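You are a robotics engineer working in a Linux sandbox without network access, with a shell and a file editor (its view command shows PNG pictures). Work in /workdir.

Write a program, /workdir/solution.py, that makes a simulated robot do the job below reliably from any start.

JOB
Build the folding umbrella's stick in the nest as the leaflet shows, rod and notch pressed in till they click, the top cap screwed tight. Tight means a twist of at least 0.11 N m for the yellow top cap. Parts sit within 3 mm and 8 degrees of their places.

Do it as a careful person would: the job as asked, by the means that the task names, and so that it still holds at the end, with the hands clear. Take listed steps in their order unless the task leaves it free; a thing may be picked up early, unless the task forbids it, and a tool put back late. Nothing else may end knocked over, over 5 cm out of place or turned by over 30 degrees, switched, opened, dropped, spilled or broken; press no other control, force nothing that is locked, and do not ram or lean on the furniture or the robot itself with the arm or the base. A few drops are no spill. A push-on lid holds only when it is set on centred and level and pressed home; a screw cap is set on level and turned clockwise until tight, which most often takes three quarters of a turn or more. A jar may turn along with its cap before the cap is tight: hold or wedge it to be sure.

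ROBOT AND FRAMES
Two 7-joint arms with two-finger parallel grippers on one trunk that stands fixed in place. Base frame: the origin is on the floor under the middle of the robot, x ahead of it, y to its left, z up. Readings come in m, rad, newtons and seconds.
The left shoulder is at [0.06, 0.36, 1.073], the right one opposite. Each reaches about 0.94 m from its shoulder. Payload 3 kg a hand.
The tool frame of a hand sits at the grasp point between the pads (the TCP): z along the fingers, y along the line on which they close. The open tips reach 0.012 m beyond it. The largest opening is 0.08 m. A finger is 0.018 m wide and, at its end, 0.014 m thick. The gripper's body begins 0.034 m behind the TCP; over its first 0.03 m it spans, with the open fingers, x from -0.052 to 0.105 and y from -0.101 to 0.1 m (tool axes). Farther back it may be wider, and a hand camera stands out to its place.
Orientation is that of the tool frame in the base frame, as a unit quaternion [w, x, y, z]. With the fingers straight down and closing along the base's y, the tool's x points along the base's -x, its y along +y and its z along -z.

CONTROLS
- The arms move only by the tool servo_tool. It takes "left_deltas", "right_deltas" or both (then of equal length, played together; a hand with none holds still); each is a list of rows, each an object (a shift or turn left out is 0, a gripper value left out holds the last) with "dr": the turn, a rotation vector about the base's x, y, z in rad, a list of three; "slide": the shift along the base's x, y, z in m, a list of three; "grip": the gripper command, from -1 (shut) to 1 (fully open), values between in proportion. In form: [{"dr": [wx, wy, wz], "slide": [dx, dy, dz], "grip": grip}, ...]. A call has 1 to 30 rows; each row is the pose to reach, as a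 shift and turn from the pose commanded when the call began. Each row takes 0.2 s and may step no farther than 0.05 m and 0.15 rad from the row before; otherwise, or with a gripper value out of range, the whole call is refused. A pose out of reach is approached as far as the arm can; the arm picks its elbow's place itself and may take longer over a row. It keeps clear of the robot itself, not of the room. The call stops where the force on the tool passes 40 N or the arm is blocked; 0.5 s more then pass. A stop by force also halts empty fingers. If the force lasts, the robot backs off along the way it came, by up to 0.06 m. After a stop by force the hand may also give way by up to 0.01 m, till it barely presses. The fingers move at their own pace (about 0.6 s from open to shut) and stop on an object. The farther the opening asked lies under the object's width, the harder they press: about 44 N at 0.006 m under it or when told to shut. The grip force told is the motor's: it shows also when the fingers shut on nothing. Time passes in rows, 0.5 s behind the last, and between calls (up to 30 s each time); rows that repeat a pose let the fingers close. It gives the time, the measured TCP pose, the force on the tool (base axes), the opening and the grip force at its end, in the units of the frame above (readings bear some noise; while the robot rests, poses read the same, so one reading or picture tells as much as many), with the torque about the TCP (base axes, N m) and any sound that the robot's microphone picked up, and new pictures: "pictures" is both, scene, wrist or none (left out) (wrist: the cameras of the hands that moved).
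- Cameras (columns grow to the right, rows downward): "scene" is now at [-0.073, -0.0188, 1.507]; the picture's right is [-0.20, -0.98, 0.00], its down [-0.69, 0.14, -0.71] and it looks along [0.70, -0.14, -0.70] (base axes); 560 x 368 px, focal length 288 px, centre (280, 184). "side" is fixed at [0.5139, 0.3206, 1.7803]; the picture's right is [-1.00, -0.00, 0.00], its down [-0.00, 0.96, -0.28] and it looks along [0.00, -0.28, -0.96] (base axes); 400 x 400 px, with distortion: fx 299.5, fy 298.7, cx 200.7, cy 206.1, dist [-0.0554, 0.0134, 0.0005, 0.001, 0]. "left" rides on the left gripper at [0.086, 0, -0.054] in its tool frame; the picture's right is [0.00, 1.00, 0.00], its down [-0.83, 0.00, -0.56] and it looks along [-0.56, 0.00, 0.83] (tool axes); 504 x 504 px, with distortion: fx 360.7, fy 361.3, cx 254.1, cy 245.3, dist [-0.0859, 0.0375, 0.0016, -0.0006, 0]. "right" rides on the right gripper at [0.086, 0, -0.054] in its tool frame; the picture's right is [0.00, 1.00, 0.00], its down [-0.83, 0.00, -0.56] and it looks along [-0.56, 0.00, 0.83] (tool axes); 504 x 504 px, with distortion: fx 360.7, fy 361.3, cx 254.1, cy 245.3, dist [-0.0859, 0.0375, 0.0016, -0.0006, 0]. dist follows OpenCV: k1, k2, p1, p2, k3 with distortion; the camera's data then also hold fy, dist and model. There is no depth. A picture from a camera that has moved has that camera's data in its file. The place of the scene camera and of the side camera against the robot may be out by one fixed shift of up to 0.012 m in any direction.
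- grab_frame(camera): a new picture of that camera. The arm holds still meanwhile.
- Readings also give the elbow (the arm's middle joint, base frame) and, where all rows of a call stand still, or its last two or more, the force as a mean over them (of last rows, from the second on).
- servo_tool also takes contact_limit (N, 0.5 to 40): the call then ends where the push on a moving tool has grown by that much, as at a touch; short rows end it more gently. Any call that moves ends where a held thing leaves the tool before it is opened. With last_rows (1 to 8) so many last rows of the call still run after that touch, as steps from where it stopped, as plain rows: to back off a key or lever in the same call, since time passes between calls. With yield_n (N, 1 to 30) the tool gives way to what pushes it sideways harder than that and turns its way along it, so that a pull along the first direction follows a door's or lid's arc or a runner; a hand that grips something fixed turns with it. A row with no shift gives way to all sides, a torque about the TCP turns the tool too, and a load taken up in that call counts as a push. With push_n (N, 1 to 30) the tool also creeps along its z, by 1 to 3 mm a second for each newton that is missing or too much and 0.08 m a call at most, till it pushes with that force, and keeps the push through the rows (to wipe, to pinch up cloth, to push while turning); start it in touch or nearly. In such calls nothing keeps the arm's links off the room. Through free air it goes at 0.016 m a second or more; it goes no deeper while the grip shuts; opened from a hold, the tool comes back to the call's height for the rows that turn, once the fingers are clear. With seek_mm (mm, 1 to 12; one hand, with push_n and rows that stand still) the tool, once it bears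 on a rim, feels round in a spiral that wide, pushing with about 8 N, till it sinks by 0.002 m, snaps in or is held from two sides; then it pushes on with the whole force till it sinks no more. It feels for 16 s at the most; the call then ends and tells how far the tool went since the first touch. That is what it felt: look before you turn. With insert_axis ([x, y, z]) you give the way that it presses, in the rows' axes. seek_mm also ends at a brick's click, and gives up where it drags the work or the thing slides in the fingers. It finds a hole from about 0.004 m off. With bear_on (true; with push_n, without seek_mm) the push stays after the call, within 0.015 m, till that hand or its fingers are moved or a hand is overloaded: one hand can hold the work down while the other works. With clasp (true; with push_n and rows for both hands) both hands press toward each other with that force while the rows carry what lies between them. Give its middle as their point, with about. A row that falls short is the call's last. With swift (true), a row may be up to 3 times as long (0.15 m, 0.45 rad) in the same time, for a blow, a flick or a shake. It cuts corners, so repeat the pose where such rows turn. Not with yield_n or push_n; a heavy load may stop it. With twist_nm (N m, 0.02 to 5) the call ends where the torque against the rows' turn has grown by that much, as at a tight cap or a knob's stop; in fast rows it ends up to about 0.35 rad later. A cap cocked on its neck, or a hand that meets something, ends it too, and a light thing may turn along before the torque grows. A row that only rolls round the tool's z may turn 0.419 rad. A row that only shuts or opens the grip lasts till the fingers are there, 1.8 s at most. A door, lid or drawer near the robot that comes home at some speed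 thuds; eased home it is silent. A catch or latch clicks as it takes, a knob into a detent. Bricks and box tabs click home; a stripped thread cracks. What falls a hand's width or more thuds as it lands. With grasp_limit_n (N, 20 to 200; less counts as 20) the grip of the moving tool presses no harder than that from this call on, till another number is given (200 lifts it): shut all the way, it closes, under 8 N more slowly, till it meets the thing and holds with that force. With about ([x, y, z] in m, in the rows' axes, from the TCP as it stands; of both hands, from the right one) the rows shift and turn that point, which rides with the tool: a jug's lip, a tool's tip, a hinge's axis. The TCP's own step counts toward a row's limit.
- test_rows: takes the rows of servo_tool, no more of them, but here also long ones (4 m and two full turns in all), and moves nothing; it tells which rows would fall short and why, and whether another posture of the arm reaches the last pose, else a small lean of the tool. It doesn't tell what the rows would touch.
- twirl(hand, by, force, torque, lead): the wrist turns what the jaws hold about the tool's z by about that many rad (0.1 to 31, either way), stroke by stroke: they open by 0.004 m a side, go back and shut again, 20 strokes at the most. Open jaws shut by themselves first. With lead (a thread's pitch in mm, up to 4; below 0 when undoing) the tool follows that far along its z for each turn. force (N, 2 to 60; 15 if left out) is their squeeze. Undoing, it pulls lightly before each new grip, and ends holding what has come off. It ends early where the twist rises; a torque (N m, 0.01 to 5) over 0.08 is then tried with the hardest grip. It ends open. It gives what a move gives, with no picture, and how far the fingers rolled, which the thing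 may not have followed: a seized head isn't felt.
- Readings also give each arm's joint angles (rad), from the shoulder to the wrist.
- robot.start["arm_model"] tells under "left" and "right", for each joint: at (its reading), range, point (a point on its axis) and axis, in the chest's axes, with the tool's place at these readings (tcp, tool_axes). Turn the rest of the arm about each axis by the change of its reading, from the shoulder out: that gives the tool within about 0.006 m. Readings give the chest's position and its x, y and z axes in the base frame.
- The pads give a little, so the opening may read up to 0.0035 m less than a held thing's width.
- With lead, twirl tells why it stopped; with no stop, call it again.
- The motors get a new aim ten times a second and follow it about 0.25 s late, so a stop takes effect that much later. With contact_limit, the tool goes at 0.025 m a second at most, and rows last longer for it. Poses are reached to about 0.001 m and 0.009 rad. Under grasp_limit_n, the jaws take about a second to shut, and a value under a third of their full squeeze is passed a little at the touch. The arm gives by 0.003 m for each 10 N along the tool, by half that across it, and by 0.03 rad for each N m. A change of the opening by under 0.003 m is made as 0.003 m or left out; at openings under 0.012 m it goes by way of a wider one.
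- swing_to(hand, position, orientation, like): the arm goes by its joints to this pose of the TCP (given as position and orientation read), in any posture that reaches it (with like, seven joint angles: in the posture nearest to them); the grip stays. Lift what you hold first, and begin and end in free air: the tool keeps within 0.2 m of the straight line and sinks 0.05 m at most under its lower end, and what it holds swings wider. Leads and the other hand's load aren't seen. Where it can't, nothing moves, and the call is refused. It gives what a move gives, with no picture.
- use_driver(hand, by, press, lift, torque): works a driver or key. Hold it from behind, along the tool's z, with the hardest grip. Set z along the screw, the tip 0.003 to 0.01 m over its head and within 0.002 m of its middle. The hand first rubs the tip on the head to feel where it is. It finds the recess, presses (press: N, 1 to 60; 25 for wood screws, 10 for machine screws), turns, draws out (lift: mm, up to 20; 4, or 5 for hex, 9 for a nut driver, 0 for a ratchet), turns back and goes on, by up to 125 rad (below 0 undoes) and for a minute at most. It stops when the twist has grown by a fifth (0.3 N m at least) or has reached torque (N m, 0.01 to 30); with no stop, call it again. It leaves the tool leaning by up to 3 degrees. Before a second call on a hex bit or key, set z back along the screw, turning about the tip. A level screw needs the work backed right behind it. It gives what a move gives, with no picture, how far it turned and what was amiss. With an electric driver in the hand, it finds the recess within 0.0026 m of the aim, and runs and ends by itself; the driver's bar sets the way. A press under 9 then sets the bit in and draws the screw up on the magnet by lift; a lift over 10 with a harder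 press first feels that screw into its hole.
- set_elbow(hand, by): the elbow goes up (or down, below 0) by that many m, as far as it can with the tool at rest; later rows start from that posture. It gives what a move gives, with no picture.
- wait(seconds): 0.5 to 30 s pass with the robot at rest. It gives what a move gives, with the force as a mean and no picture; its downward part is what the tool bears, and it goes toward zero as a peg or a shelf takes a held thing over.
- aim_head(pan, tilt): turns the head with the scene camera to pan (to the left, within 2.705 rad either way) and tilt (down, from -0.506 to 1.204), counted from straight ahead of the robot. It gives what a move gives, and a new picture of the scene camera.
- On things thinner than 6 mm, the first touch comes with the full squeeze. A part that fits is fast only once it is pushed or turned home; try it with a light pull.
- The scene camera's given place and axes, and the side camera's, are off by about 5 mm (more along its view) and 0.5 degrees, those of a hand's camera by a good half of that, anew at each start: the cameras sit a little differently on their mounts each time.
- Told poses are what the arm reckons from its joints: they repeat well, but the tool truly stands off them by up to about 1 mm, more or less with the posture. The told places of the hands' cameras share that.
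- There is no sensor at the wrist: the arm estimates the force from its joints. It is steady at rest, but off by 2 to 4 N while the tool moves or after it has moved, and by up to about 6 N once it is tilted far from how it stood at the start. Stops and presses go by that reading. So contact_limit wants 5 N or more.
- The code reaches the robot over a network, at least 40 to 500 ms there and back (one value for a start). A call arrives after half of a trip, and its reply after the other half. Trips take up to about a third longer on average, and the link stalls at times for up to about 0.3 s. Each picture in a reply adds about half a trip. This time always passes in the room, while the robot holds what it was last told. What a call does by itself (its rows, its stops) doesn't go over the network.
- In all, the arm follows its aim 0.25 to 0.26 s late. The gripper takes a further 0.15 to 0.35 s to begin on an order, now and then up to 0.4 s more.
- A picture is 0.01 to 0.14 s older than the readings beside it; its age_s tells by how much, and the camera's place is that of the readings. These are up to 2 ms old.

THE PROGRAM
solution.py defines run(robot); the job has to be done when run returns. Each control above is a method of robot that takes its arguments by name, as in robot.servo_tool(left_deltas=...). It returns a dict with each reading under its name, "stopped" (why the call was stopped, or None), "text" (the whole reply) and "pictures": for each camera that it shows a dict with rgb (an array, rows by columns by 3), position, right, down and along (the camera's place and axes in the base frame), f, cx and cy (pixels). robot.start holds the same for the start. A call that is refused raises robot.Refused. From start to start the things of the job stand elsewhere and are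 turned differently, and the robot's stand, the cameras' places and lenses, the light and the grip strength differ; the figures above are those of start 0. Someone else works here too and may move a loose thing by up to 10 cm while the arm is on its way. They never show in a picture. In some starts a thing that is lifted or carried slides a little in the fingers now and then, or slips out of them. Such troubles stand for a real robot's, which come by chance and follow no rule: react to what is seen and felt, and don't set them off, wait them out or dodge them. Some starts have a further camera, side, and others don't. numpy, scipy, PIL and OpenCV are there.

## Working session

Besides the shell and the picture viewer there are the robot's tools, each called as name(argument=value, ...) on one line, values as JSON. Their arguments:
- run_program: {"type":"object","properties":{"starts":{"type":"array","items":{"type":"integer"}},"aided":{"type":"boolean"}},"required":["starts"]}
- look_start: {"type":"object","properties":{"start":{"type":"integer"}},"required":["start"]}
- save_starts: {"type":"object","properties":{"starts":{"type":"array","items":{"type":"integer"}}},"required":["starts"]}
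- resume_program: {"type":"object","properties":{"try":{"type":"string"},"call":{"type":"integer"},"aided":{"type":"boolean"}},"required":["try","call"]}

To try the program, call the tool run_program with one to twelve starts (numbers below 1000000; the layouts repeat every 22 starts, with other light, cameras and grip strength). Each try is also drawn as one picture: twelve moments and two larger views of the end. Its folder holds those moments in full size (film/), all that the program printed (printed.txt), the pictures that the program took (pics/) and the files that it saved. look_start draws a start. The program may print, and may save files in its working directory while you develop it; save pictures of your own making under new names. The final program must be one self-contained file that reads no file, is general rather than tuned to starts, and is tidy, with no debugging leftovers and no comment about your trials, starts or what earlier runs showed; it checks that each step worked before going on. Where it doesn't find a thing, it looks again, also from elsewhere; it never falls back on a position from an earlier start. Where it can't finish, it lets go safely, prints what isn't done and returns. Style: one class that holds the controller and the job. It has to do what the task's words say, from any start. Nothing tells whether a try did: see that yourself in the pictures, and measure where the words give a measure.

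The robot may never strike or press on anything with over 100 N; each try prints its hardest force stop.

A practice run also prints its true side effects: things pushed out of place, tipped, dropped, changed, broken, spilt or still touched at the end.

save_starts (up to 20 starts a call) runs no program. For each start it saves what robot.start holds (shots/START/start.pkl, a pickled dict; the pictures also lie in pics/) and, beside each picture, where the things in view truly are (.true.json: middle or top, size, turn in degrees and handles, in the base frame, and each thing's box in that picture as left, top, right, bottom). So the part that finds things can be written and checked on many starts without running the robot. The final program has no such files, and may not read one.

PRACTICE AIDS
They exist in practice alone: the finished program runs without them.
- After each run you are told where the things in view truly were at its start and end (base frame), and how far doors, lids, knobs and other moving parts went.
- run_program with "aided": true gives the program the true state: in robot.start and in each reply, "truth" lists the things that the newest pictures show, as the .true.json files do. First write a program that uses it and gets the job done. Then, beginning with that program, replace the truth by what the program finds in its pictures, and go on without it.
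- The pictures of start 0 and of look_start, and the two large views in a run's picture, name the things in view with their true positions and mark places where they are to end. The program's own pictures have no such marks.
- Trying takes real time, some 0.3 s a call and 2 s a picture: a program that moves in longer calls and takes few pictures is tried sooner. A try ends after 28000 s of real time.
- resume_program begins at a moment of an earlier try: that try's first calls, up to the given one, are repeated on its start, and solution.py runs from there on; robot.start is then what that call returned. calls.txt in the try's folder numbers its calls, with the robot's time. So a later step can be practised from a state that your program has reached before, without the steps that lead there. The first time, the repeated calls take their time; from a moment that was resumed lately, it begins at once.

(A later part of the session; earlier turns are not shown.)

```bash
cd /workdir && cat src/40_see.py src/50_find.py
```

```text
    # ---------------------------------------------------------------- seeing

    def photograph(self, *hands):
        """New views from these hands' cameras."""
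        still = {hand + "_deltas": [{"slide": [0.0, 0.0, 0.0]}] for hand in hands}
        pictures = self.call("servo_tool", pictures="wrist", **still)["pictures"]
        return [self.view(hand, pictures.get(hand) or self.robot.grab_frame(camera=hand)["pictures"][hand])
                for hand in hands]

    def view(self, hand, picture):
        """A picture with its camera's pose, its gradients and the hands that may hide things in it."""
        arm, (p, R) = self.arms[hand], self.pose(hand)
        smooth = cv2.GaussianBlur(np.asarray(picture["rgb"], np.float32), (0, 0), 0.7)
        slopes = [cv2.Sobel(smooth, -1, dx, 1 - dx) / 8 for dx in (1, 0)]
        return Record(hand=hand, p=p + R @ (arm.eye + arm.eye_error), R=R @ arm.eye_axes, offset=np.zeros(2),
                      focal=np.array([picture["f"], picture.get("fy", picture["f"])]),
                      centre=np.array([picture["cx"], picture["cy"]]), lens=picture.get("dist", np.zeros(5)),
                      size=np.array(smooth.shape[1::-1]), rgb=smooth, slopes=slopes, masks={},
                      grain=2.0 * np.median(np.linalg.norm(slopes[0], axis=2)) + 1.5,
                      hands=[(*self.pose(h), self.opening(h)) for h in OTHER])

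    @staticmethod
    def project(view, points):
        """Pixels of points; far outside the picture for those behind or beside the camera."""
        local = (points - view.p) @ view.R
        xy = np.clip(local[..., :2] / np.maximum(local[..., 2:], 1e-3), -1.2, 1.2)
        x, y = xy[..., 0], xy[..., 1]
        k1, k2, p1, p2, k3 = view.lens
        rr = x * x + y * y
        radial = 1 + rr * (k1 + rr * (k2 + rr * k3))
        bent = np.stack([x * radial + 2 * p1 * x * y + p2 * (rr + 2 * x * x),
                         y * radial + p1 * (rr + 2 * y * y) + 2 * p2 * x * y], -1)
        return np.where(local[..., 2:] > 0.01, bent * view.focal + view.centre + view.offset, -1e3)

    @staticmethod
    def rays(view, pixels):
        """The lines of sight of rows of pixels."""
        plain = ((pixels - view.centre - view.offset) / view.focal)[:, None]
        xy = cv2.undistortPoints(plain, np.eye(3), np.array(view.lens, float))[:, 0]
        return np.column_stack([xy, np.ones(len(xy))]) @ view.R.T

    @staticmethod
    def sample(image, pixels):
        """The image's values at rows of pixels."""
        flat = np.asarray(pixels, np.float32).reshape(-1, 2)
        padded = np.resize(flat, (len(flat) // 512 + 1, 512, 2))
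        values = cv2.remap(image, padded, None, cv2.INTER_LINEAR, borderMode=cv2.BORDER_REPLICATE)
        return values.reshape(-1, *image.shape[2:])[:len(flat)].reshape(*pixels.shape[:-1], *image.shape[2:])

    def visible(self, view, points, things=(), hands=True):
        """Which points lie in the picture, with no hand and none of the things in front."""
        pixels = self.project(view, points)
        seen = np.all((pixels > 2) & (pixels < view.size - 3), 1)
        sights = unit(points - view.p)
        for thing in things:
            middle = on_axis(thing, 0.5) - view.p
            if middle @ middle - np.max(sights @ middle) ** 2 > (thing.shape.height / 2 + thing.shape.radius) ** 2:
                continue
            start, way = (points - thing.p) @ thing.R, (view.p - points) @ thing.R + 1e-9
            nearest = -np.sum(start[:, :2] * way[:, :2], 1) / np.sum(way[:, :2] ** 2, 1)
            for r0, z0, r1, z1 in thing.shape.bands:
                a, b = (z0 + 0.05 * MM - start[:, 2]) / way[:, 2], (z1 - 0.05 * MM - start[:, 2]) / way[:, 2]
                enter, leave = np.maximum(np.minimum(a, b), 0), np.minimum(np.maximum(a, b), 1)
                passing = start + way * np.minimum(np.maximum(nearest, enter), leave)[:, None]
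                radius = np.interp(passing[:, 2], [z0, z1], [r0, r1])
                seen &= (leave <= enter) | (np.hypot(passing[:, 0], passing[:, 1]) > radius - 0.05 * MM)
        for p, R, opening in view.hands if hands else ():
            boxes, eye = hand_boxes(opening), (view.p - p) @ R
            low, high = boxes[:, 0:6:2] - [MM, 0, MM] - eye, boxes[:, 1:6:2] + [MM, 0, MM] - eye
            apart = np.any((low > 0.02) | (high < -0.02), 1)
            way = ((points - view.p) @ R + 1e-9).T[:, None]
            a, b = low[apart].T[:, :, None] / way, high[apart].T[:, :, None] / way
            seen &= np.all(np.minimum(np.maximum(a, b).min(0), 1) < np.maximum(np.minimum(a, b).max(0), 0), 0)
        return seen

    def outline(self, view, thing, others=()):
        """The body's edges as the view should show them: points, pixels, normals and weights."""
        eye = (view.p - thing.p) @ thing.R
        marks = [thing.shape.marks]
        for r0, z0, r1, z1 in thing.shape.bands:
            graze = (r0 + (eye[2] - z0) * (r1 - r0) / (z1 - z0)) / max(np.hypot(*eye[:2]), 1e-6)
            if z1 - z0 > 2 * MM and abs(graze) < 1:
                for side in bearing(np.arctan2(eye[1], eye[0]) + np.arccos(graze) * np.array([1, -1])):
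                    marks.append(line_marks(np.array([r0 * side + z0 * Z, r1 * side + z1 * Z]), 1.5 * MM))
        marks = np.vstack(marks)
        points, steps = marks[:, :3] @ thing.R.T + thing.p, marks[:, 3:] @ thing.R.T
        seen = self.visible(view, points, [thing, *others], thing.name != "pads")
        points, steps = points[seen], steps[seen]
        pixels = self.project(view, points)
        along = self.project(view, points + steps / 2) - self.project(view, points - steps / 2) + 1e-9
        weight = np.minimum(np.linalg.norm(along, axis=1) / 3, 1)
        return points, pixels, unit(along) @ [[0, 1], [-1, 0]], weight

    def edges_near(self, view, pixels, normals, reach):
        """The strongest few edges across each point's normal: their distances and strengths."""
        steps = np.arange(-np.ceil(reach), np.ceil(reach) + 0.1, 0.5)
        places = pixels[:, None] + steps[:, None] * normals[:, None]
        dx, dy = (self.sample(slope, places) for slope in view.slopes)
        nx, ny = normals[:, None, :1], normals[:, None, 1:]
        across, along = np.sum((dx * nx + dy * ny) ** 2, 2), np.sum((dy * nx - dx * ny) ** 2, 2)
        before, here, after = across[:, :-2], across[:, 1:-1], across[:, 2:]
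        strength = here / (here + 4 * along[:, 1:-1] + view.grain ** 2) * ((here > before) & (here >= after))
        distance = steps[1:-1] + 0.25 * (before - after) / np.minimum(before - 2 * here + after, -1e-9)
        best = np.argsort(-strength, 1)[:, :int(3 + reach // 4)]
        strength = np.take_along_axis(strength, best, 1)
        return np.where(strength > 0, np.take_along_axis(distance, best, 1), 0), strength

    def fit(self, thing, views, ways, slack=0.0, others=(), search=True):
        """Lays a body's outline over the edges in the views.

        The pose may be off in the given ways, and each picture by about slack pixels. The result
        also tells the share of the outline that lies on edges (support), the doubt left in the
        pose (covariance of shift and turn about the middle) and each picture's offset.
        """
        views = [Record(**vars(view)) for view in views]
        slack = np.broadcast_to(slack, len(views))
        size = len(ways) + 2 * len(views)
        total = np.zeros(size)
        for widths in ([2.5, 1.8, 1.2], [1.4, 1.0, 0.8], [0.9, 0.8, 0.8]):
            rough, middle = widths[0] > 2 and search, on_axis(thing, 0.5)
            slope, found, strength, weight = self.edge_terms(thing, views, ways, slack, others, rough)
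            tries = self.likely_steps(slope, found, strength, weight) if rough else np.zeros((1, size))
            for width in np.repeat(widths, 2):
                miss = (tries @ slope.T)[:, :, None] - found
                pull = strength * np.exp(-0.5 * (miss / width) ** 2)
                worth = np.log1p(pull.max(2) / 0.15) @ weight - 2 * np.sum((total + tries) ** 2, 1)
                share = pull * (weight / (pull.sum(2) + 0.15))[:, :, None]
                normal = (slope.T * share.sum(2)[:, None]) @ slope + np.eye(size)
                tries = rotated(np.linalg.inv(normal), np.sum(share * found, 2) @ slope - total)
            best = np.argmax(worth)
            total += tries[best]
            change = tries[best, :len(ways)] @ ways
            spin = turn(change[3:])
            thing = body(thing.name, middle + change[:3] + spin @ (thing.p - middle), R=spin @ thing.R)
            for view, pixels, step in zip(views, slack, tries[best, len(ways):].reshape(-1, 2)):
                view.offset = view.offset + pixels * step
        thing.support = pull[best].max(1) @ weight / (weight.sum() + 5)
        thing.doubt = ways.T @ np.linalg.inv(normal[best])[:len(ways), :len(ways)] @ ways
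        thing.offsets = [view.offset for view in views]
        return thing

    def edge_terms(self, thing, views, ways, slack, others, wide):
        """For all outline points: how each unknown moves it along its normal, and the edges near it."""
        terms = []
        for k, view in enumerate(views):
            points, pixels, normals, weight = self.outline(view, thing, others)
            moves = ways[:, None, :3] + np.cross(ways[:, None, 3:], points - on_axis(thing, 0.5))
            slope = np.zeros((len(points), len(ways) + 2 * len(views)))
            slope[:, :len(ways)] = np.sum((self.project(view, points + 0.01 * moves) - pixels) * normals, 2).T * 100
            slope[:, len(ways) + 2 * k:len(ways) + 2 * k + 2] = slack[k] * normals
            terms.append((view, pixels, normals, slope, weight))
        slope = np.vstack([term[3] for term in terms])
        reach = np.clip(2.5 * np.linalg.norm(slope, axis=1).max(initial=0) + 3, 5, 45) if wide else 5
        edges = [self.edges_near(view, pixels, normals, reach) for view, pixels, normals, _, _ in terms]
        found, strength = (np.vstack(column) for column in zip(*edges))
        return slope, found, strength, np.concatenate([term[4] for term in terms])

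    def likely_steps(self, slope, found, strength, weight):
        """A few changes of the unknowns that bring much of the outline near to edges."""
        some = np.arange(0, len(slope), 1 + len(slope) // 250)
        scale = np.arange(-60.0, 61.0)
        tries = self.random.normal(size=(3000, slope.shape[1])) * self.random.uniform(0.3, 1.3, (3000, 1))
        for width, keep in ((3.0, 40), (2.0, 10)):
            near = strength[some, :, None] * np.exp(-0.5 * ((scale - found[some, :, None]) / width) ** 2)
            table = np.log1p(near.max(1) / 0.15) * weight[some, None] * len(slope) / max(len(some), 1)
            moved = np.clip(np.rint(tries @ slope[some].T), -60, 60).astype(int) + 60
            worth = table[np.arange(len(some)), moved].sum(1) - 2 * np.sum(tries ** 2, 1)
            best = tries[np.argsort(-worth)[:keep]]
            jitter = np.minimum(2.5 / (np.abs(slope).max(0, initial=0) + 1e-9), 0.5)
            tries = np.repeat(best, 50, 0) + jitter * self.random.normal(size=(50 * keep, slope.shape[1]))
        return np.vstack([np.zeros(slope.shape[1]), best])

    def calibrate(self, hand, views):
        """Finds how the camera sits on its mount from where it shows the open pads."""
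        errors = []
        for view in views:
            p, R, _ = view.hands[list(OTHER).index(hand)]
            pads = self.fit(body("pads", p, R=R), [view], freedom(R.T * 3.5 * MM))
            errors.append((pads.support, (p - pads.p) @ R))
        good = [error for support, error in errors if support > max(errors, key=lambda e: e[0])[0] - 0.1]
        self.arms[hand].eye_error = self.arms[hand].eye_error + np.median(good, 0)
        for view in views:
            view.p = view.p + view.hands[list(OTHER).index(hand)][1] @ np.median(good, 0)

    # ---------------------------------------------------------------- colours

    @staticmethod
    def tints(view):
        """Redness, blueness and lightness of each pixel, on a log scale."""
        red, green, blue = np.log(view.rgb + 4).transpose(2, 0, 1)
        return np.dstack([red - green, blue - green, (red + green + blue) / 3])

    def learn_wood(self, hand, views):
        """Takes the commonest warm colour in these views for the bench's wood."""
        tints = np.vstack([self.tints(view)[::4, ::4].reshape(-1, 3) for view in views])
        wood = np.median(tints[tints[:, 0] - tints[:, 1] > 0.35], 0)
        self.arms[hand].wood = np.median(tints[np.abs(tints - wood)[:, :2].max(1) < 0.1], 0)

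    def mask(self, view, colour):
        """Where the view has that colour."""
        if colour not in view.masks:
            tints = self.tints(view) - self.arms[view.hand].wood
            view.masks[colour] = cv2.inRange(tints, *zip(*COLOURS[colour])).astype(np.float32) / 255
        return view.masks[colour]

    def unhidden(self, view):
        """Where no hand is in the way of the view."""
        if "unhidden" not in view.masks:
            rows, columns = grid(*[np.arange(2.5, size, 6) for size in view.size[::-1]])
            rays = self.rays(view, np.column_stack([columns, rows]))
            reach = (view.p[2] - self.bench) / np.maximum(-rays[:, 2:], 0.3)
            seen = self.visible(view, view.p + reach * rays).reshape(len(set(rows)), -1)
            view.masks["unhidden"] = cv2.resize(seen.astype(np.float32), tuple(view.size))
        return view.masks["unhidden"]

    def colour_share(self, views, colour, points, doubt=0.5):
        """For each point, the share of the views showing it that have the colour there."""
        hits = count = 0.0
        for view in views:
            pixels = self.project(view, points)
            both = self.sample(np.dstack([self.mask(view, colour), self.unhidden(view)]), pixels)
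            seen = (both[..., 1] > 0.9) & np.all((pixels > 0) & (pixels < view.size - 1), -1)
            hits, count = hits + both[..., 0] * seen, count + seen
        return hits / (count + doubt + 1e-9)

    def colour_map(self, views, colour, height, step, doubt=0.5):
        """A level grid over the work area, and the colour's share at its points."""
        points = np.stack(np.meshgrid(*[np.arange(low, high, step) for low, high in WORK_AREA], [height],
                                      indexing="ij"), -1)[:, :, 0]
        return points, self.colour_share(views, colour, points, doubt).astype(np.float32)

    def blobs(self, views, name):
        """Places where the views agree on a patch of the part's colour and size, the best first."""
        part, step, found = PARTS[name], 0.003, []
        inner, outer = part.core / step, part.span / step
        distance = np.hypot(*np.meshgrid(*[np.arange(-int(outer + 3), int(outer + 3) + 1)] * 2))
        disc, ring = distance <= inner, (distance > outer) & (distance < outer + 3)
        for height in part.core + np.array([0.0, 0.012, 0.024]):
            points, share = self.colour_map(views, part.colour, self.bench + height, step)
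            score = cv2.filter2D(share, -1, disc / disc.sum() - ring / ring.sum())
            peaks = (score == cv2.dilate(score, np.ones((9, 9)))) & (score > 0.2)
            found += zip(score[peaks], points[peaks])
        best = []
        for score, point in sorted(found, key=lambda entry: -entry[0]):
            if all(np.linalg.norm(point - other) > 0.025 for _, other in best):
                best.append((score, point))
        return best

    # ---------------------------------------------------------------- finding things

    def grazing_planes(self, view, name, centre):
        """Planes through the camera that touch the part's patch of colour: normals and offsets."""
        part, ahead = PARTS[name], unit(centre - view.p)
        scale = view.focal[0] / ((centre - view.p) @ view.R[:, 2])
        patch = cv2.morphologyEx(self.mask(view, part.colour), cv2.MORPH_CLOSE, np.ones((3, 3)))
        patch = cv2.morphologyEx(patch, cv2.MORPH_OPEN, np.ones((2, 2))) * (self.unhidden(view) > 0.5)
        rows, columns = np.nonzero(patch)
        labels = cv2.connectedComponents(patch.astype(np.uint8))[1][rows, columns]
        pixels = np.column_stack([columns, rows]) - 0.5
        away = np.linalg.norm(pixels - self.project(view, centre), axis=1) / scale
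        pixels = pixels[np.isin(labels, labels[away < 1.2 * part.core]) & (away < 1.25 * part.span)]
        if len(pixels) < (part.core * scale) ** 2:
            return np.zeros((0, 4))
        rays = self.rays(view, pixels)
        sideways = bearing(np.arange(24) * np.pi / 12) @ axes_along(ahead).T
        normals = unit(sideways - np.outer((sideways @ rays.T / (rays @ ahead)).max(1), ahead))
        return np.column_stack([normals, normals @ view.p - 0.3 / scale])

    def poses_within(self, name, planes, centre, count):
        """Distinct poses in which the part would touch the planes: upright, inverted and the closest."""
        form, normals = SHAPES[name], planes[:, :3]
        index = np.arange(800)
        axes = bearing(index * np.pi * (3 - np.sqrt(5)), np.arcsin(1 - 2 * index / index[-1]))
        radii, heights = form.bands.reshape(-1, 2).T
        along = (axes @ normals.T)[:, :, None]
        reach = ((heights - form.height / 2) * along + radii * np.sqrt(1 - along ** 2)).max(2)
        wanted, middles = planes[:, 3] - reach - normals @ centre, np.zeros((len(axes), 3))
        for width in np.geomspace(4 * MM, 0.8 * MM, 6):
            weight = 1 / (1 + ((middles @ normals.T - wanted) / width) ** 2)
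            normal = (normals.T * weight[:, None]) @ normals + 0.02 * np.eye(3)
            middles = rotated(np.linalg.inv(normal), (weight * wanted) @ normals)
        poses = []
        for k in [0, -1, *np.argsort(-weight.sum(1))]:
            if len(poses) < count and all(axes[k] @ other.R[:, 2] < np.cos(0.4) for other in poses):
                poses.append(body(name, centre + middles[k] - axes[k] * form.height / 2, axes[k]))
        return poses

    def end_darkness(self, views, thing):
        """How much darker the middle of the top is than the face round it, less the same for the foot."""
        evidence = 0.0
        for share, sign in ((1, 1), (0, -1)):
            ring = bearing(np.arange(12) * np.pi / 6) @ thing.R.T
            points = on_axis(thing, share) + np.vstack([2 * MM * ring, 0.5 * thing.shape.radius * ring])
            contrasts = []
            for view in views:
                facing = sign * unit(view.p - points[0]) @ thing.R[:, 2]
                if facing > 0.3 and self.visible(view, points).all():
                    light = np.log(self.sample(view.rgb, self.project(view, points)).sum(1) + 12)
                    contrasts.append(np.median(light[12:]) - np.median(light[:12]))
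            evidence += sign * (np.mean(contrasts) - 0.2) if contrasts else 0.0
        return evidence

    def recognise(self, name, views, centre, count=10):
        """The pose of the part near that point which best explains the views, if any does."""
        planes = [self.grazing_planes(view, name, centre) for view in views]
        views = [view for view, own in zip(views, planes) if len(own)]
        if len(views) < 2:
            return None
        others = [other for key, other in self.bodies.items() if key != name]

        def refined(pose):
            pose = self.fit(pose, views, freedom(1.5 * MM * np.eye(3), 0.12 * pose.R.T[:2]), 1.0, others)
            pose.worth = pose.support + 0.3 * PARTS[name].hole * np.clip(self.end_darkness(views, pose), -0.3, 0.3)
            return pose

        poses = [refined(pose) for pose in self.poses_within(name, np.vstack(planes), centre, count)]
        best = max(poses, key=lambda pose: pose.worth)
        poses += [refined(best), refined(body(name, on_axis(best, 1), -best.R[:, 2]))]
        best = max(poses, key=lambda pose: pose.worth)
        best.lead = best.worth - max(pose.worth for pose in poses if pose.R[:, 2] @ best.R[:, 2] < 0.95)
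        return best

    def find_nest(self, views):
        """The nest, which also gives the height of the bench."""
        distance = 0.005 * np.hypot(*np.meshgrid(*[np.arange(-17, 18)] * 2))
        disc, ring = distance < 0.045, (distance > 0.072) & (distance < 0.085)
        found = []
        for height in np.arange(0.68, 0.81, 0.01):
            points, share = self.colour_map(views, "slate", height, 0.005, 1.0)
            score = cv2.filter2D(share, -1, disc / disc.sum() - ring / ring.sum())
            found.append((score.max(), points.reshape(-1, 3)[np.argmax(score)]))
        place = max(found, key=lambda entry: entry[0])[1]
        ways = freedom(np.diag([4, 4, 10]) * MM, [0.15 * Z])
        return max((self.fit(body("nest", place, R=turn(yaw * Z)), views, ways, 1.0)
                    for yaw in np.arange(6) * np.pi / 6), key=lambda nest: nest.support)

    def find_board(self, views):
        """The parts board, from the white rosette and the black tube that stand on it."""
        found = []
        for _, rosette in self.blobs(views, "rosette")[:3]:
            axes = turn(np.outer(np.arange(0, 2 * np.pi, 0.03), Z))
            places = rosette * [1, 1, 0] + (self.bench + BOARD_TOP) * Z - axes @ (ON_BOARD["rosette"] * [1, 1, 0])
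            tube = (places + axes @ ON_BOARD["black tube"])[:, None] + np.outer(spaced(0.01, 0.1, 0.01), Z)
            best = np.argmax(self.colour_share(views, "black", tube).mean(1))
            found.append(self.fit(body("board", places[best], R=axes[best]), views,
                                  freedom(3 * MM * np.eye(3), [0.04 * Z]), 1.0))
        return max(found, key=lambda board: board.support, default=None)

    def find_leaflet(self, views):
        """The leaflet's stand, from the corner where it begins to cover the wood."""
        points, wood = self.colour_map(views, "wood", self.bench, 0.005, 0.0)
        pattern = np.zeros((49, 15))
        pattern[6:43, :6], pattern[:4, 8:], pattern[6:43, 8:] = 0.7 / (37 * 6), 0.3 / (4 * 7), -1 / (37 * 7)
        corner = points.reshape(-1, 3)[np.argmax(cv2.filter2D(wood, -1, pattern))]
        leaflet = body("leaflet", corner + 0.21 * Y)
        slides = np.diag([8, 6, 0.5]) * MM
        ways = np.vstack([freedom(slides), np.hstack([np.cross(0.06 * Z, leaflet.p - corner), 0.06 * Z])])
        return self.fit(leaflet, views, ways, 1.0)
```

```bash
cd /workdir && cat src/60_look.py src/70_grasp.py src/80_job.py
```

```text
    # ---------------------------------------------------------------- looking round

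    def overview(self, stray=0.0):
        """Views of the work area from above, with the cameras up to stray from their usual places."""
        views = []
        for hand, places in OVERVIEW.items():
            self.park(OTHER[hand])
            self.set_fingers(hand, WIDE_OPEN)
            for x, y in places:
                eye = np.array([x, y, 1.14]) + self.random.uniform(-stray, stray, 3) * [1, 1, 0]
                target = np.array([0.7, 0.85 * eye[1], 0.72])
                if self.aim_camera(hand, eye + np.outer([0, 0.04], Z - X), target, np.array([0.0, 2.0])):
                    views += self.photograph(hand)
        return views

    def learn_bench(self):
        """Finds the nest, the board, the leaflet, the parts and whatever else stands on the bench."""
        for hand in OTHER:
            self.glide(hand, self.pose(hand)[0] * [1, 1, 0] + (SAFE_HEIGHT + 0.1) * Z, step=0.04)
        for stray in (0.0, 0.05, 0.08):
            self.bench = SAFE_HEIGHT
            views = self.overview(stray)
            for hand in OTHER:
                own = [view for view in views if view.hand == hand]
                self.calibrate(hand, own)
                self.learn_wood(hand, own)
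            self.bench = 0.7
            nest = self.find_nest(views)
            self.bench = nest.p[2] - NEST_TOP
            board = self.find_board(views)
            if nest.support > 0.45 and board and board.support > 0.45:
                break
        else:
            self.bench = SAFE_HEIGHT
            raise Trouble("the nest and the board of parts were not found")
        self.bench = board.p[2] - BOARD_TOP
        nest.p[2] = self.bench + NEST_TOP
        self.bodies = {"nest": nest, "board": board, "leaflet": self.find_leaflet(views)}
        for name, place in ON_BOARD.items():
            self.bodies[name] = body(name, board.p + board.R @ place)
        for name in PARTS:
            found = name not in ON_BOARD and self.candidates(views, name)
            if found:
                self.bodies[name] = found[0]
        self.map_clutter(views)

    def candidates(self, views, name):
        """Rough poses of what may be the part, the likeliest first."""
        others = [thing for key, thing in self.bodies.items() if key != name and key in PARTS]
        blobs = [(score, place) for score, place in self.blobs(views, name)
                 if all(np.linalg.norm(place - on_axis(thing, 0.5)) > 0.02 for thing in others)]
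        found = [(score, self.recognise(name, views, place, 5)) for score, place in blobs[:3]
                 if score > blobs[0][0] - 0.15]
        found = sorted((entry for entry in found if entry[1]), key=lambda entry: -entry[0] - entry[1].support)
        return [self.settled(thing, 8 * MM) for _, thing in found]

    def settled(self, thing, reach):
        """The body put down on the bench or the board, where it seems that near to resting on it."""
        board, cover = self.bodies["board"], cover_of(thing)[:, :3]
        on_board = np.all(np.abs((cover - board.p) @ board.R)[:, :2] < [0.07, 0.12], 1)
        gap = np.min(cover[:, 2] - self.bench - BOARD_TOP * on_board)
        thing.p = thing.p - gap * (abs(gap) < reach) * Z
        return thing

    def map_clutter(self, views):
        """Notes where the bench is bare, and where other things may stand behind the nest."""
        step = 0.008
        ground, wood = self.colour_map(views, "wood", self.bench, step, 0.1)
        inside = cv2.distanceTransform(np.pad(wood > 0.45, 1).astype(np.uint8), cv2.DIST_L2, 5)[1:-1, 1:-1]
        self.bare_wood = ground[inside * step > 0.04]
        ground = ground[(ground[..., 0] > self.bodies["nest"].p[0] + 0.08) & (wood < 0.3)]
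        columns = ground[:, None] + np.outer(np.arange(0.002, 0.13, step), Z)
        solid = np.cumprod(self.colour_share(views, "wood", columns, 0.1) < 0.15, 1).sum(1)
        tops = columns[np.arange(len(columns)), solid - 1][solid > 0]
        for name in self.bodies.keys() & PARTS.keys():
            tops = tops[np.linalg.norm((tops - on_axis(self.bodies[name], 0.5))[:, :2], axis=1) > PARTS[name].span]
        self.clutter = np.vstack([self.clutter[:1], balls(tops, step / 2)])

    def sight_price(self, eyes, target, world):
        """From 0 to 1: how nearly the line from each eye to the target is blocked."""
        way = unit(eyes - target)
        offsets = world[:, :3] - target
        along = np.clip(way @ offsets.T, 0.03, np.linalg.norm(eyes - target, axis=1)[:, None])
        squared = np.sum(offsets ** 2, 1) - 2 * along * (way @ offsets.T) + along ** 2
        return np.clip(1 - (np.sqrt(np.maximum(squared, 0)) - world[:, 3]).min(1) / 0.012, 0, 1)

    def close_up(self, thing, earlier):
        """A view of a part from near by: first toward an end, then from other sides than before."""
        name, centre = thing.name, on_axis(thing, 0.5)
        azimuth, elevation, distance = grid(np.arange(12) * np.pi / 6, np.radians([40, 52, 64]), [0.18, 0.25])
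        ways = bearing(azimuth, elevation)
        eyes = centre + ways * distance[:, None]
        price = 10 * distance + np.abs(elevation - 0.8) + 3 * self.sight_price(eyes, centre, self.world(without=name))
        price += 0 if earlier else 2 * np.maximum(0, 0.65 - np.abs(ways @ thing.R[:, 2]))
        for view in earlier:
            price += 4 * np.maximum(0, 1 - angle_between(ways, view.p - centre) / 1.2)
        for hand in sorted(OTHER, key=lambda hand: -SIDE[hand] * centre[1]):
            self.park(OTHER[hand])
            if self.aim_camera(hand, eyes, centre, price):
                return self.photograph(hand)[0]
        raise Trouble(f"no camera gets near the {name}")

    def inspect(self, name, guess):
        """The exact pose of a part that is thought to lie so, or None where it isn't there."""
        views, centre = [], on_axis(guess, 0.5)
        while len(views) < 4:
            views.append(self.close_up(guess, views))
            if not len(self.grazing_planes(views[-1], name, centre)):
                return None
            thing = self.recognise(name, views, centre)
            if thing and thing.support > 0.33:
                plain = thing.R[2, 2] > 0.98 and thing.lead > 0.1
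                if plain or len(views) == 4 or (len(views) == 3 and thing.lead > 0.06):
                    return self.settled(thing, 2.5 * MM)
        return None

    def locate(self, name):
        """Measures where a part lies: first where it was last seen, then all over the bench."""
        if name in ON_BOARD and name in self.bodies:
            return
        guesses = [self.bodies[name]] if name in self.bodies else []
        for stray in (0.0, 0.06, 0.09, None):
            for guess in guesses:
                self.bodies[name] = guess
                thing = self.inspect(name, guess)
                if thing:
                    self.bodies[name] = thing
                    return
            self.bodies.pop(name, None)
            guesses = [] if stray is None else self.candidates(self.overview(stray), name)
        raise Trouble(f"the {name} was not found")

    # ---------------------------------------------------------------- choosing a grasp

    @staticmethod
    def grips(name, lean):
        """Poses of the part in the hand with its axis leaning so from the tool's, cheapest first."""
        axis = np.array([np.sin(lean), 0, -np.cos(lean)])
        outward = np.cross(Y, axis) * -np.sign(np.round(axis[0], 3))
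        grips = [Record(held=body(name, PAD_MIDDLE + out * outward - height * axis, R=axes_from(axis, Y)),
                        price=0.15 * rank + 80 * out, picks=None, stances={})
                 for rank, height in enumerate(PARTS[name].grips)
                 for out in ((0, 2.5 * MM, 5 * MM) if outward.any() else (0,))]
        return sorted((grip for grip in grips if cover_of(grip.held)[:, 2].min() > -0.03), key=lambda grip: grip.price)

    def hand_poses(self, held, feet, axes, rise, world):
        """Tool poses that put the held part at those poses, and the price of their narrowness.

        Poses are left out where the hand would touch something there or on its way up by rise.
        """
        R = axes @ held.R.T
        p = feet - R @ held.p
        opening = PARTS[held.name].width + SPARE_OPENING
        keep, price = R[:, 2, 2] < 0.3, np.zeros(len(R))
        for height in (0.0, *spaced(0.007, rise, 0.02)):
            if keep.any():
                room = self.hand_clearance(p[keep] + height * Z, R[keep], opening, world)
                price[keep] = np.maximum(price[keep], (1 - room / 0.008) * 1.5 * (height > 0))
                keep[keep] = room > 0
        return Record(p=p[keep], R=R[keep], price=price[keep], rise=rise, opening=opening)

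    def stance(self, hand, poses, world):
        """The arm's cheapest way to take one of the tool poses from above."""
        if not len(poses.p):
            return Record(cost=np.inf)
        low, strain = self.solve(hand, poses.p, poses.R)
        high, high_strain = self.solve(hand, poses.p + poses.rise * Z, poses.R, low)
        cost = np.maximum(strain, high_strain) + poses.price
        cost += 0.1 * np.linalg.norm((high - self.arms[hand].rest) * JOINT_LEVER, axis=1)
        for k in np.argsort(cost)[:np.isfinite(cost).sum()]:
            if self.clearance(hand, np.array([low[k], high[k]]), poses.opening, world).min() > 0:
                return Record(cost=cost[k], p=poses.p[k], R=poses.R[k], low=low[k], high=high[k])
        return Record(cost=np.inf)

    def plan(self, name, goals, steepest, step=15):
        """The cheapest way for one hand to take the part and bring it to one of the goals.

        A goal has a price, rows of poses (feet, axes) and the rise from which the hand comes down.
        The part's axis may lean from the tool's by up to steepest degrees, which are tried step by step.
        """
        thing, world = self.bodies[name], self.world(without=name)
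        level = np.cross(Z, thing.R[:, 2]) + 1e-6 * Y
        rolls = axes_from(thing.R[:, 2], level) @ turn(np.outer(np.radians(np.arange(0, 360, step)), Z))
        leans = sorted(np.radians(np.arange(-steepest, steepest + 1, step)), key=abs)
        grips, best = {lean: self.grips(name, lean) for lean in leans}, Record(cost=np.inf)
        for goal, lean in itertools.product(goals, leans):
            price, choice = goal.price + goal.lean_price * (0.3 * bool(lean) + abs(lean)), Record(cost=np.inf)
            for grip in grips[lean]:
                if grip.price >= min(choice.cost, best.cost - price - 0.5):
                    break
                grip.picks = grip.picks or self.hand_poses(grip.held, thing.p, rolls, APPROACH, world)
                if len(grip.picks.p):
                    puts = self.hand_poses(grip.held, goal.feet, goal.axes, goal.rise, world)
                    cost = grip.price + grip.picks.price.min() + puts.price.min(initial=np.inf)
                    choice = Record(cost=cost, grip=grip, puts=puts) if cost < choice.cost else choice
            for hand in OTHER if price + choice.cost < best.cost - 0.5 else ():
                grip = choice.grip
                pick = grip.stances[hand] = grip.stances.get(hand) or self.stance(hand, grip.picks, world)
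                if price + grip.price + pick.cost < best.cost:
                    put = self.stance(hand, choice.puts, world)
                    cost = price + grip.price + pick.cost + put.cost
                    best = Record(cost=cost, hand=hand, held=grip.held, pick=pick, put=put) if cost < best.cost else best
        return best

    def mouth(self, name):
        """The middle of the top of the part that this one goes onto."""
        return on_axis(self.bodies[PARTS[name].onto], 1)

    def stick_goal(self, name):
        foot = self.mouth(name) * [1, 1, 0] + (self.bodies["nest"].p[2] + PARTS[name].let_go) * Z
        return Record(price=0.0, lean_price=1.0, feet=foot, axes=turn(np.outer(np.arange(24) * np.pi / 12, Z)),
                      rise=self.mouth(name)[2] + HOVER - foot[2])

    def bench_goals(self, name):
        """Poses on bare wood within reach of both hands, upright or, at a price, on the side."""
        world = self.world(without=name)
        room = (cdist(self.bare_wood, world[:, :3]) - world[:, 3]).min(1)
        reach = cdist(self.bare_wood[:, :2], [arm.point[0][:2] for arm in self.arms.values()]).max(1)
        cost = 30 * np.maximum(0.06 - room, 0) + 15 * np.maximum(reach - 0.74, 0)
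        spots = []
        for k in np.argsort(cost):
            if room[k] > 0.03 and len(spots) < 3 and all(np.linalg.norm(self.bare_wood[k] - spot) > 0.05
                                                         for _, spot in spots):
                spots.append((cost[k], self.bare_wood[k]))
        goals = []
        for tilt, price in ((0, 0), (15, 1), (30, 4), (75, 6), (90, 6), (105, 7), (120, 9)):
            axes = np.vstack([turn(np.outer(np.arange(12) * np.pi / 6, Z)) @ turn(np.radians(side) * Y)
                              for side in {tilt, -tilt}])
            height = MM - (axes[:, 2] @ SHAPES[name].cover[:, :3].T).min(1)
            feet = np.outer(height, Z) - SHAPES[name].height / 2 * axes[:, :, 2] * [1, 1, 0]
            goals += [Record(price=price + extra, lean_price=0.3, feet=feet + spot, axes=axes, rise=APPROACH)
                      for extra, spot in spots]
        return sorted(goals, key=lambda goal: goal.price)

    def choose_plan(self, name, moves_so_far):
        """A plan that takes the part to the stick or, where that is hard, to a better place first."""
        for step in (15, 5):
            direct = self.plan(name, [self.stick_goal(name)], 105, step)
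            direct.to_stick = True
            if direct.cost < 4 + 3 * moves_so_far:
                return direct
            detour = self.plan(name, self.bench_goals(name), 180, step)
            detour.to_stick = False
            if min(direct.cost, detour.cost) < np.inf:
                return direct if direct.cost < detour.cost + 2 else detour
        raise Trouble(f"no hand can get at the {name}")

    # ---------------------------------------------------------------- handling parts

    def check_hold(self, hand):
        name = self.held[hand].name
        if not -4 * MM < self.opening(hand) - PARTS[name].width < 2.5 * MM:
            raise Trouble(f"the {name} is not in the {hand} hand")

    def in_hand(self, hand):
        """Where the held part is."""
        return carried(self.held[hand], *self.pose(hand))

    def others(self, name):
        return [thing for key, thing in self.bodies.items() if key != name and len(thing.shape.bands)]

    def pick(self, name, plan):
        """Takes a last look at the part from above, grips it and lifts it."""
        hand, thing = plan.hand, self.bodies[name]
        self.park(OTHER[hand])
        self.set_fingers(hand, PARTS[name].width + SPARE_OPENING)
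        self.travel(hand, plan.pick.high)
        seen = self.fit(thing, self.photograph(hand), freedom(np.diag([1.5, 1.5, 0.2]) * MM), 0.0, self.others(name))
        if seen.support < 0.27:
            raise Trouble(f"the {name} is no longer where it was")
        self.bodies[name], place = seen, plan.pick.p + seen.p - thing.p
        self.glide(hand, place + 0.03 * Z, plan.pick.R)
        self.glide(hand, place, plan.pick.R, contact_limit=8)
        if np.linalg.norm(self.pose(hand)[0] - place) > 2.5 * MM:
            raise Trouble(f"the fingers met something on their way to the {name}")
        self.set_fingers(hand, 0.0)
        held = seen_from(seen, *self.pose(hand))
        self.held[hand] = body(name, held.p * [1, 0, 1], R=axes_from(held.R[:, 2] * [1, 0, 1], Y))
        self.check_hold(hand)
        self.shift(hand, APPROACH * Z, step=0.01)
        self.check_hold(hand)
        del self.bodies[name]

    def let_go(self, hand, rise):
        """Opens the fingers and draws them off upward."""
        name = self.held[hand].name
        self.bodies[name], self.held[hand] = self.in_hand(hand), None
        self.set_fingers(hand, PARTS[name].width + SPARE_OPENING)
        self.shift(hand, rise * Z, step=0.012)

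    def put_down(self, plan):
        """Sets the held part on the bench."""
        hand = plan.hand
        self.travel(hand, plan.put.high)
        self.check_hold(hand)
        self.glide(hand, plan.put.p + 0.01 * Z, plan.put.R)
        self.glide(hand, plan.put.p - 0.5 * MM * Z, contact_limit=6)
        self.let_go(hand, APPROACH)

    def watch(self, hand, target, postures):
        """Points this hand's camera at the target across the other's view. Tells whether it could."""
        holder = OTHER[hand]
        p, R = self.pose(holder)
        azimuth, elevation, distance = grid(np.arange(24) * np.pi / 12, np.radians([8, 20, 35]), [0.16, 0.21, 0.27])
        ways = bearing(azimuth, elevation)
        eyes = target + ways * distance[:, None]
        across = np.abs(unit(ways * [1, 1, 0]) @ unit((p + R @ self.arms[holder].eye - target) * [1, 1, 0] + 1e-9))
        fixed = np.vstack([self.clutter, cover_of(self.bodies["leaflet"]), self.arm_as_obstacle(holder)])
        price = 8 * distance + 3 * across ** 2 + elevation + 4 * self.sight_price(eyes, target, fixed)
        self.set_fingers(hand, WIDE_OPEN)
        return self.aim_camera(hand, eyes, target, price, 0.015, [self.arm_as_obstacle(holder, q) for q in postures])

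    def measure(self, hand, cameras):
        """Measures the held part and the one that it goes onto, in the same pictures."""
        views = self.photograph(*cameras)
        self.check_hold(hand)
        held, (p, R) = self.in_hand(hand), self.pose(hand)
        onto = PARTS[held.name].onto
        base = self.fit(self.bodies[onto], views, freedom(np.diag([1.2, 1.2, 0.3]) * MM, [0.006 * X, 0.006 * Y]),
                        1.5, [held, *self.others(onto)])
        for view, offset in zip(views, base.offsets):
            view.offset = offset
        ways = freedom((R * [2 * MM, 0.6 * MM, 3 * MM]).T, [0.01 * np.cross(R[:, 1], held.R[:, 2])])
        pivot = np.hstack([np.cross(0.06 * R[:, 1], on_axis(held, 0.5) - p), 0.06 * R[:, 1]])
        held = self.fit(held, views, np.vstack([ways, pivot]), 0.0, [base, *self.others(onto)])
        if min(base.support, held.support) < 0.2:
            raise Trouble(f"the {held.name} and the {onto} can't be made out")
        self.bodies[onto], self.held[hand] = base, seen_from(held, p, R)

    def bring_foot(self, hand, foot, upright=False, **options):
        """Moves the held part's foot to a point, and sets the part upright if asked."""
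        held, (p, R) = self.in_hand(hand), self.pose(hand)
        spin = turn(np.cross(held.R[:, 2], Z) * upright)
        return self.glide(hand, foot + spin @ (p - held.p), spin @ R, **options)

    def line_up(self, hand, cameras):
        """Brings the held part upright and over the middle of the stick."""
        name = self.held[hand].name
        for _ in range(4):
            self.measure(hand, cameras)
            held = self.in_hand(hand)
            off = held.p - self.mouth(name) - HOVER * Z
            if np.hypot(*off[:2]) < 1.5 * MM and abs(off[2]) < 4 * MM and angle_between(held.R[:, 2], Z) < 0.015:
                break
            self.bring_foot(hand, self.mouth(name) + HOVER * Z, True)
        for height in (7 * MM, 2.5 * MM):
            self.bring_foot(hand, self.mouth(name) + height * Z)

    def lower(self, hand):
        """Lowers the held part to its place. Tells whether it got there, and whether it clicked."""
        name = self.held[hand].name
        step, base = PARTS[name], self.bodies[PARTS[name].onto]
        level = self.bodies["nest"].p[2] + step.let_go
        beyond = 1.5 * MM * (step.let_go == step.seat)
        reply = self.shift(hand, (level - beyond - self.in_hand(hand).p[2]) * Z, step=0.005, contact_limit=8)
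        self.check_hold(hand)
        return self.in_hand(hand).p[2] - level < 2.5 * MM, "snap" in reply["text"]

    def press(self, hand):
        """Pushes the held part down till it clicks, and eases off again. Tells whether it clicked."""
        idle, depth, clicked = self.force(hand)[2], 0.0, False
        while not clicked and depth < 0.03 and self.force(hand)[2] - idle < 27:
            reply = self.shift(hand, -4 * MM * Z, step=0.002)
            depth, clicked = depth + 4 * MM, "snap" in reply["text"]
            if reply["stopped"]:
                return clicked
        self.shift(hand, min(depth, (self.force(hand)[2] - idle) / 1600) * Z, step=0.004)
        return clicked

    def insert(self, plan):
        """Sets the held part onto the stick, presses it home if it is to click, and lets go."""
        hand, name = plan.hand, plan.held.name
        self.travel(hand, plan.put.high)
        self.check_hold(hand)
        watched = self.watch(OTHER[hand], self.mouth(name) + HOVER / 2 * Z, [plan.put.low])
        cameras = list(OTHER) if watched else [hand]
        for _ in range(5):
            self.line_up(hand, cameras)
            arrived, clicked = self.lower(hand)
            if arrived and (clicked or not PARTS[name].clicks or self.press(hand)):
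                break
            self.shift(hand, (self.mouth(name)[2] + HOVER - self.in_hand(hand).p[2]) * Z, step=0.01)
        else:
            raise Trouble(f"the {name} does not go into its place")
        self.let_go(hand, 0.04)
        self.confirm(name, cameras)

    def confirm(self, name, cameras):
        """Checks in new pictures that the part sits in its place."""
        height = self.bodies["nest"].p[2] + PARTS[name].seat
        seated = body(name, self.mouth(name) * [1, 1, 0] + height * Z)
        seen = self.fit(seated, self.photograph(*cameras), freedom(np.diag([1, 1, 1.5]) * MM, [0.01 * X, 0.01 * Y]),
                        1.0, self.others(name))
        if seen.support < 0.2 or abs(seen.p[2] - height) > 2.5 * MM:
            raise Trouble(f"the {name} does not sit in its place")
        self.bodies[name] = body(name, seen.p * [1, 1, 0] + height * Z)

    def add(self, name):
        """Fetches a part and puts it on the stick, beginning anew where something goes wrong."""
        moves = 0
        for _ in range(8):
            try:
                self.locate(name)
                plan = self.choose_plan(name, moves)
                self.pick(name, plan)
                if plan.to_stick:
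                    return self.insert(plan)
                self.put_down(plan)
                moves += 1
            except Trouble as trouble:
                print(f"Trying again: {trouble}.")
                self.recover()
        raise Trouble(f"the {name} could not be put on")

    def recover(self):
        raise Trouble("no recovery")

    def build(self):
        self.learn_bench()
        for name in PARTS:
            self.add(name)
            self.done.append(name)
```

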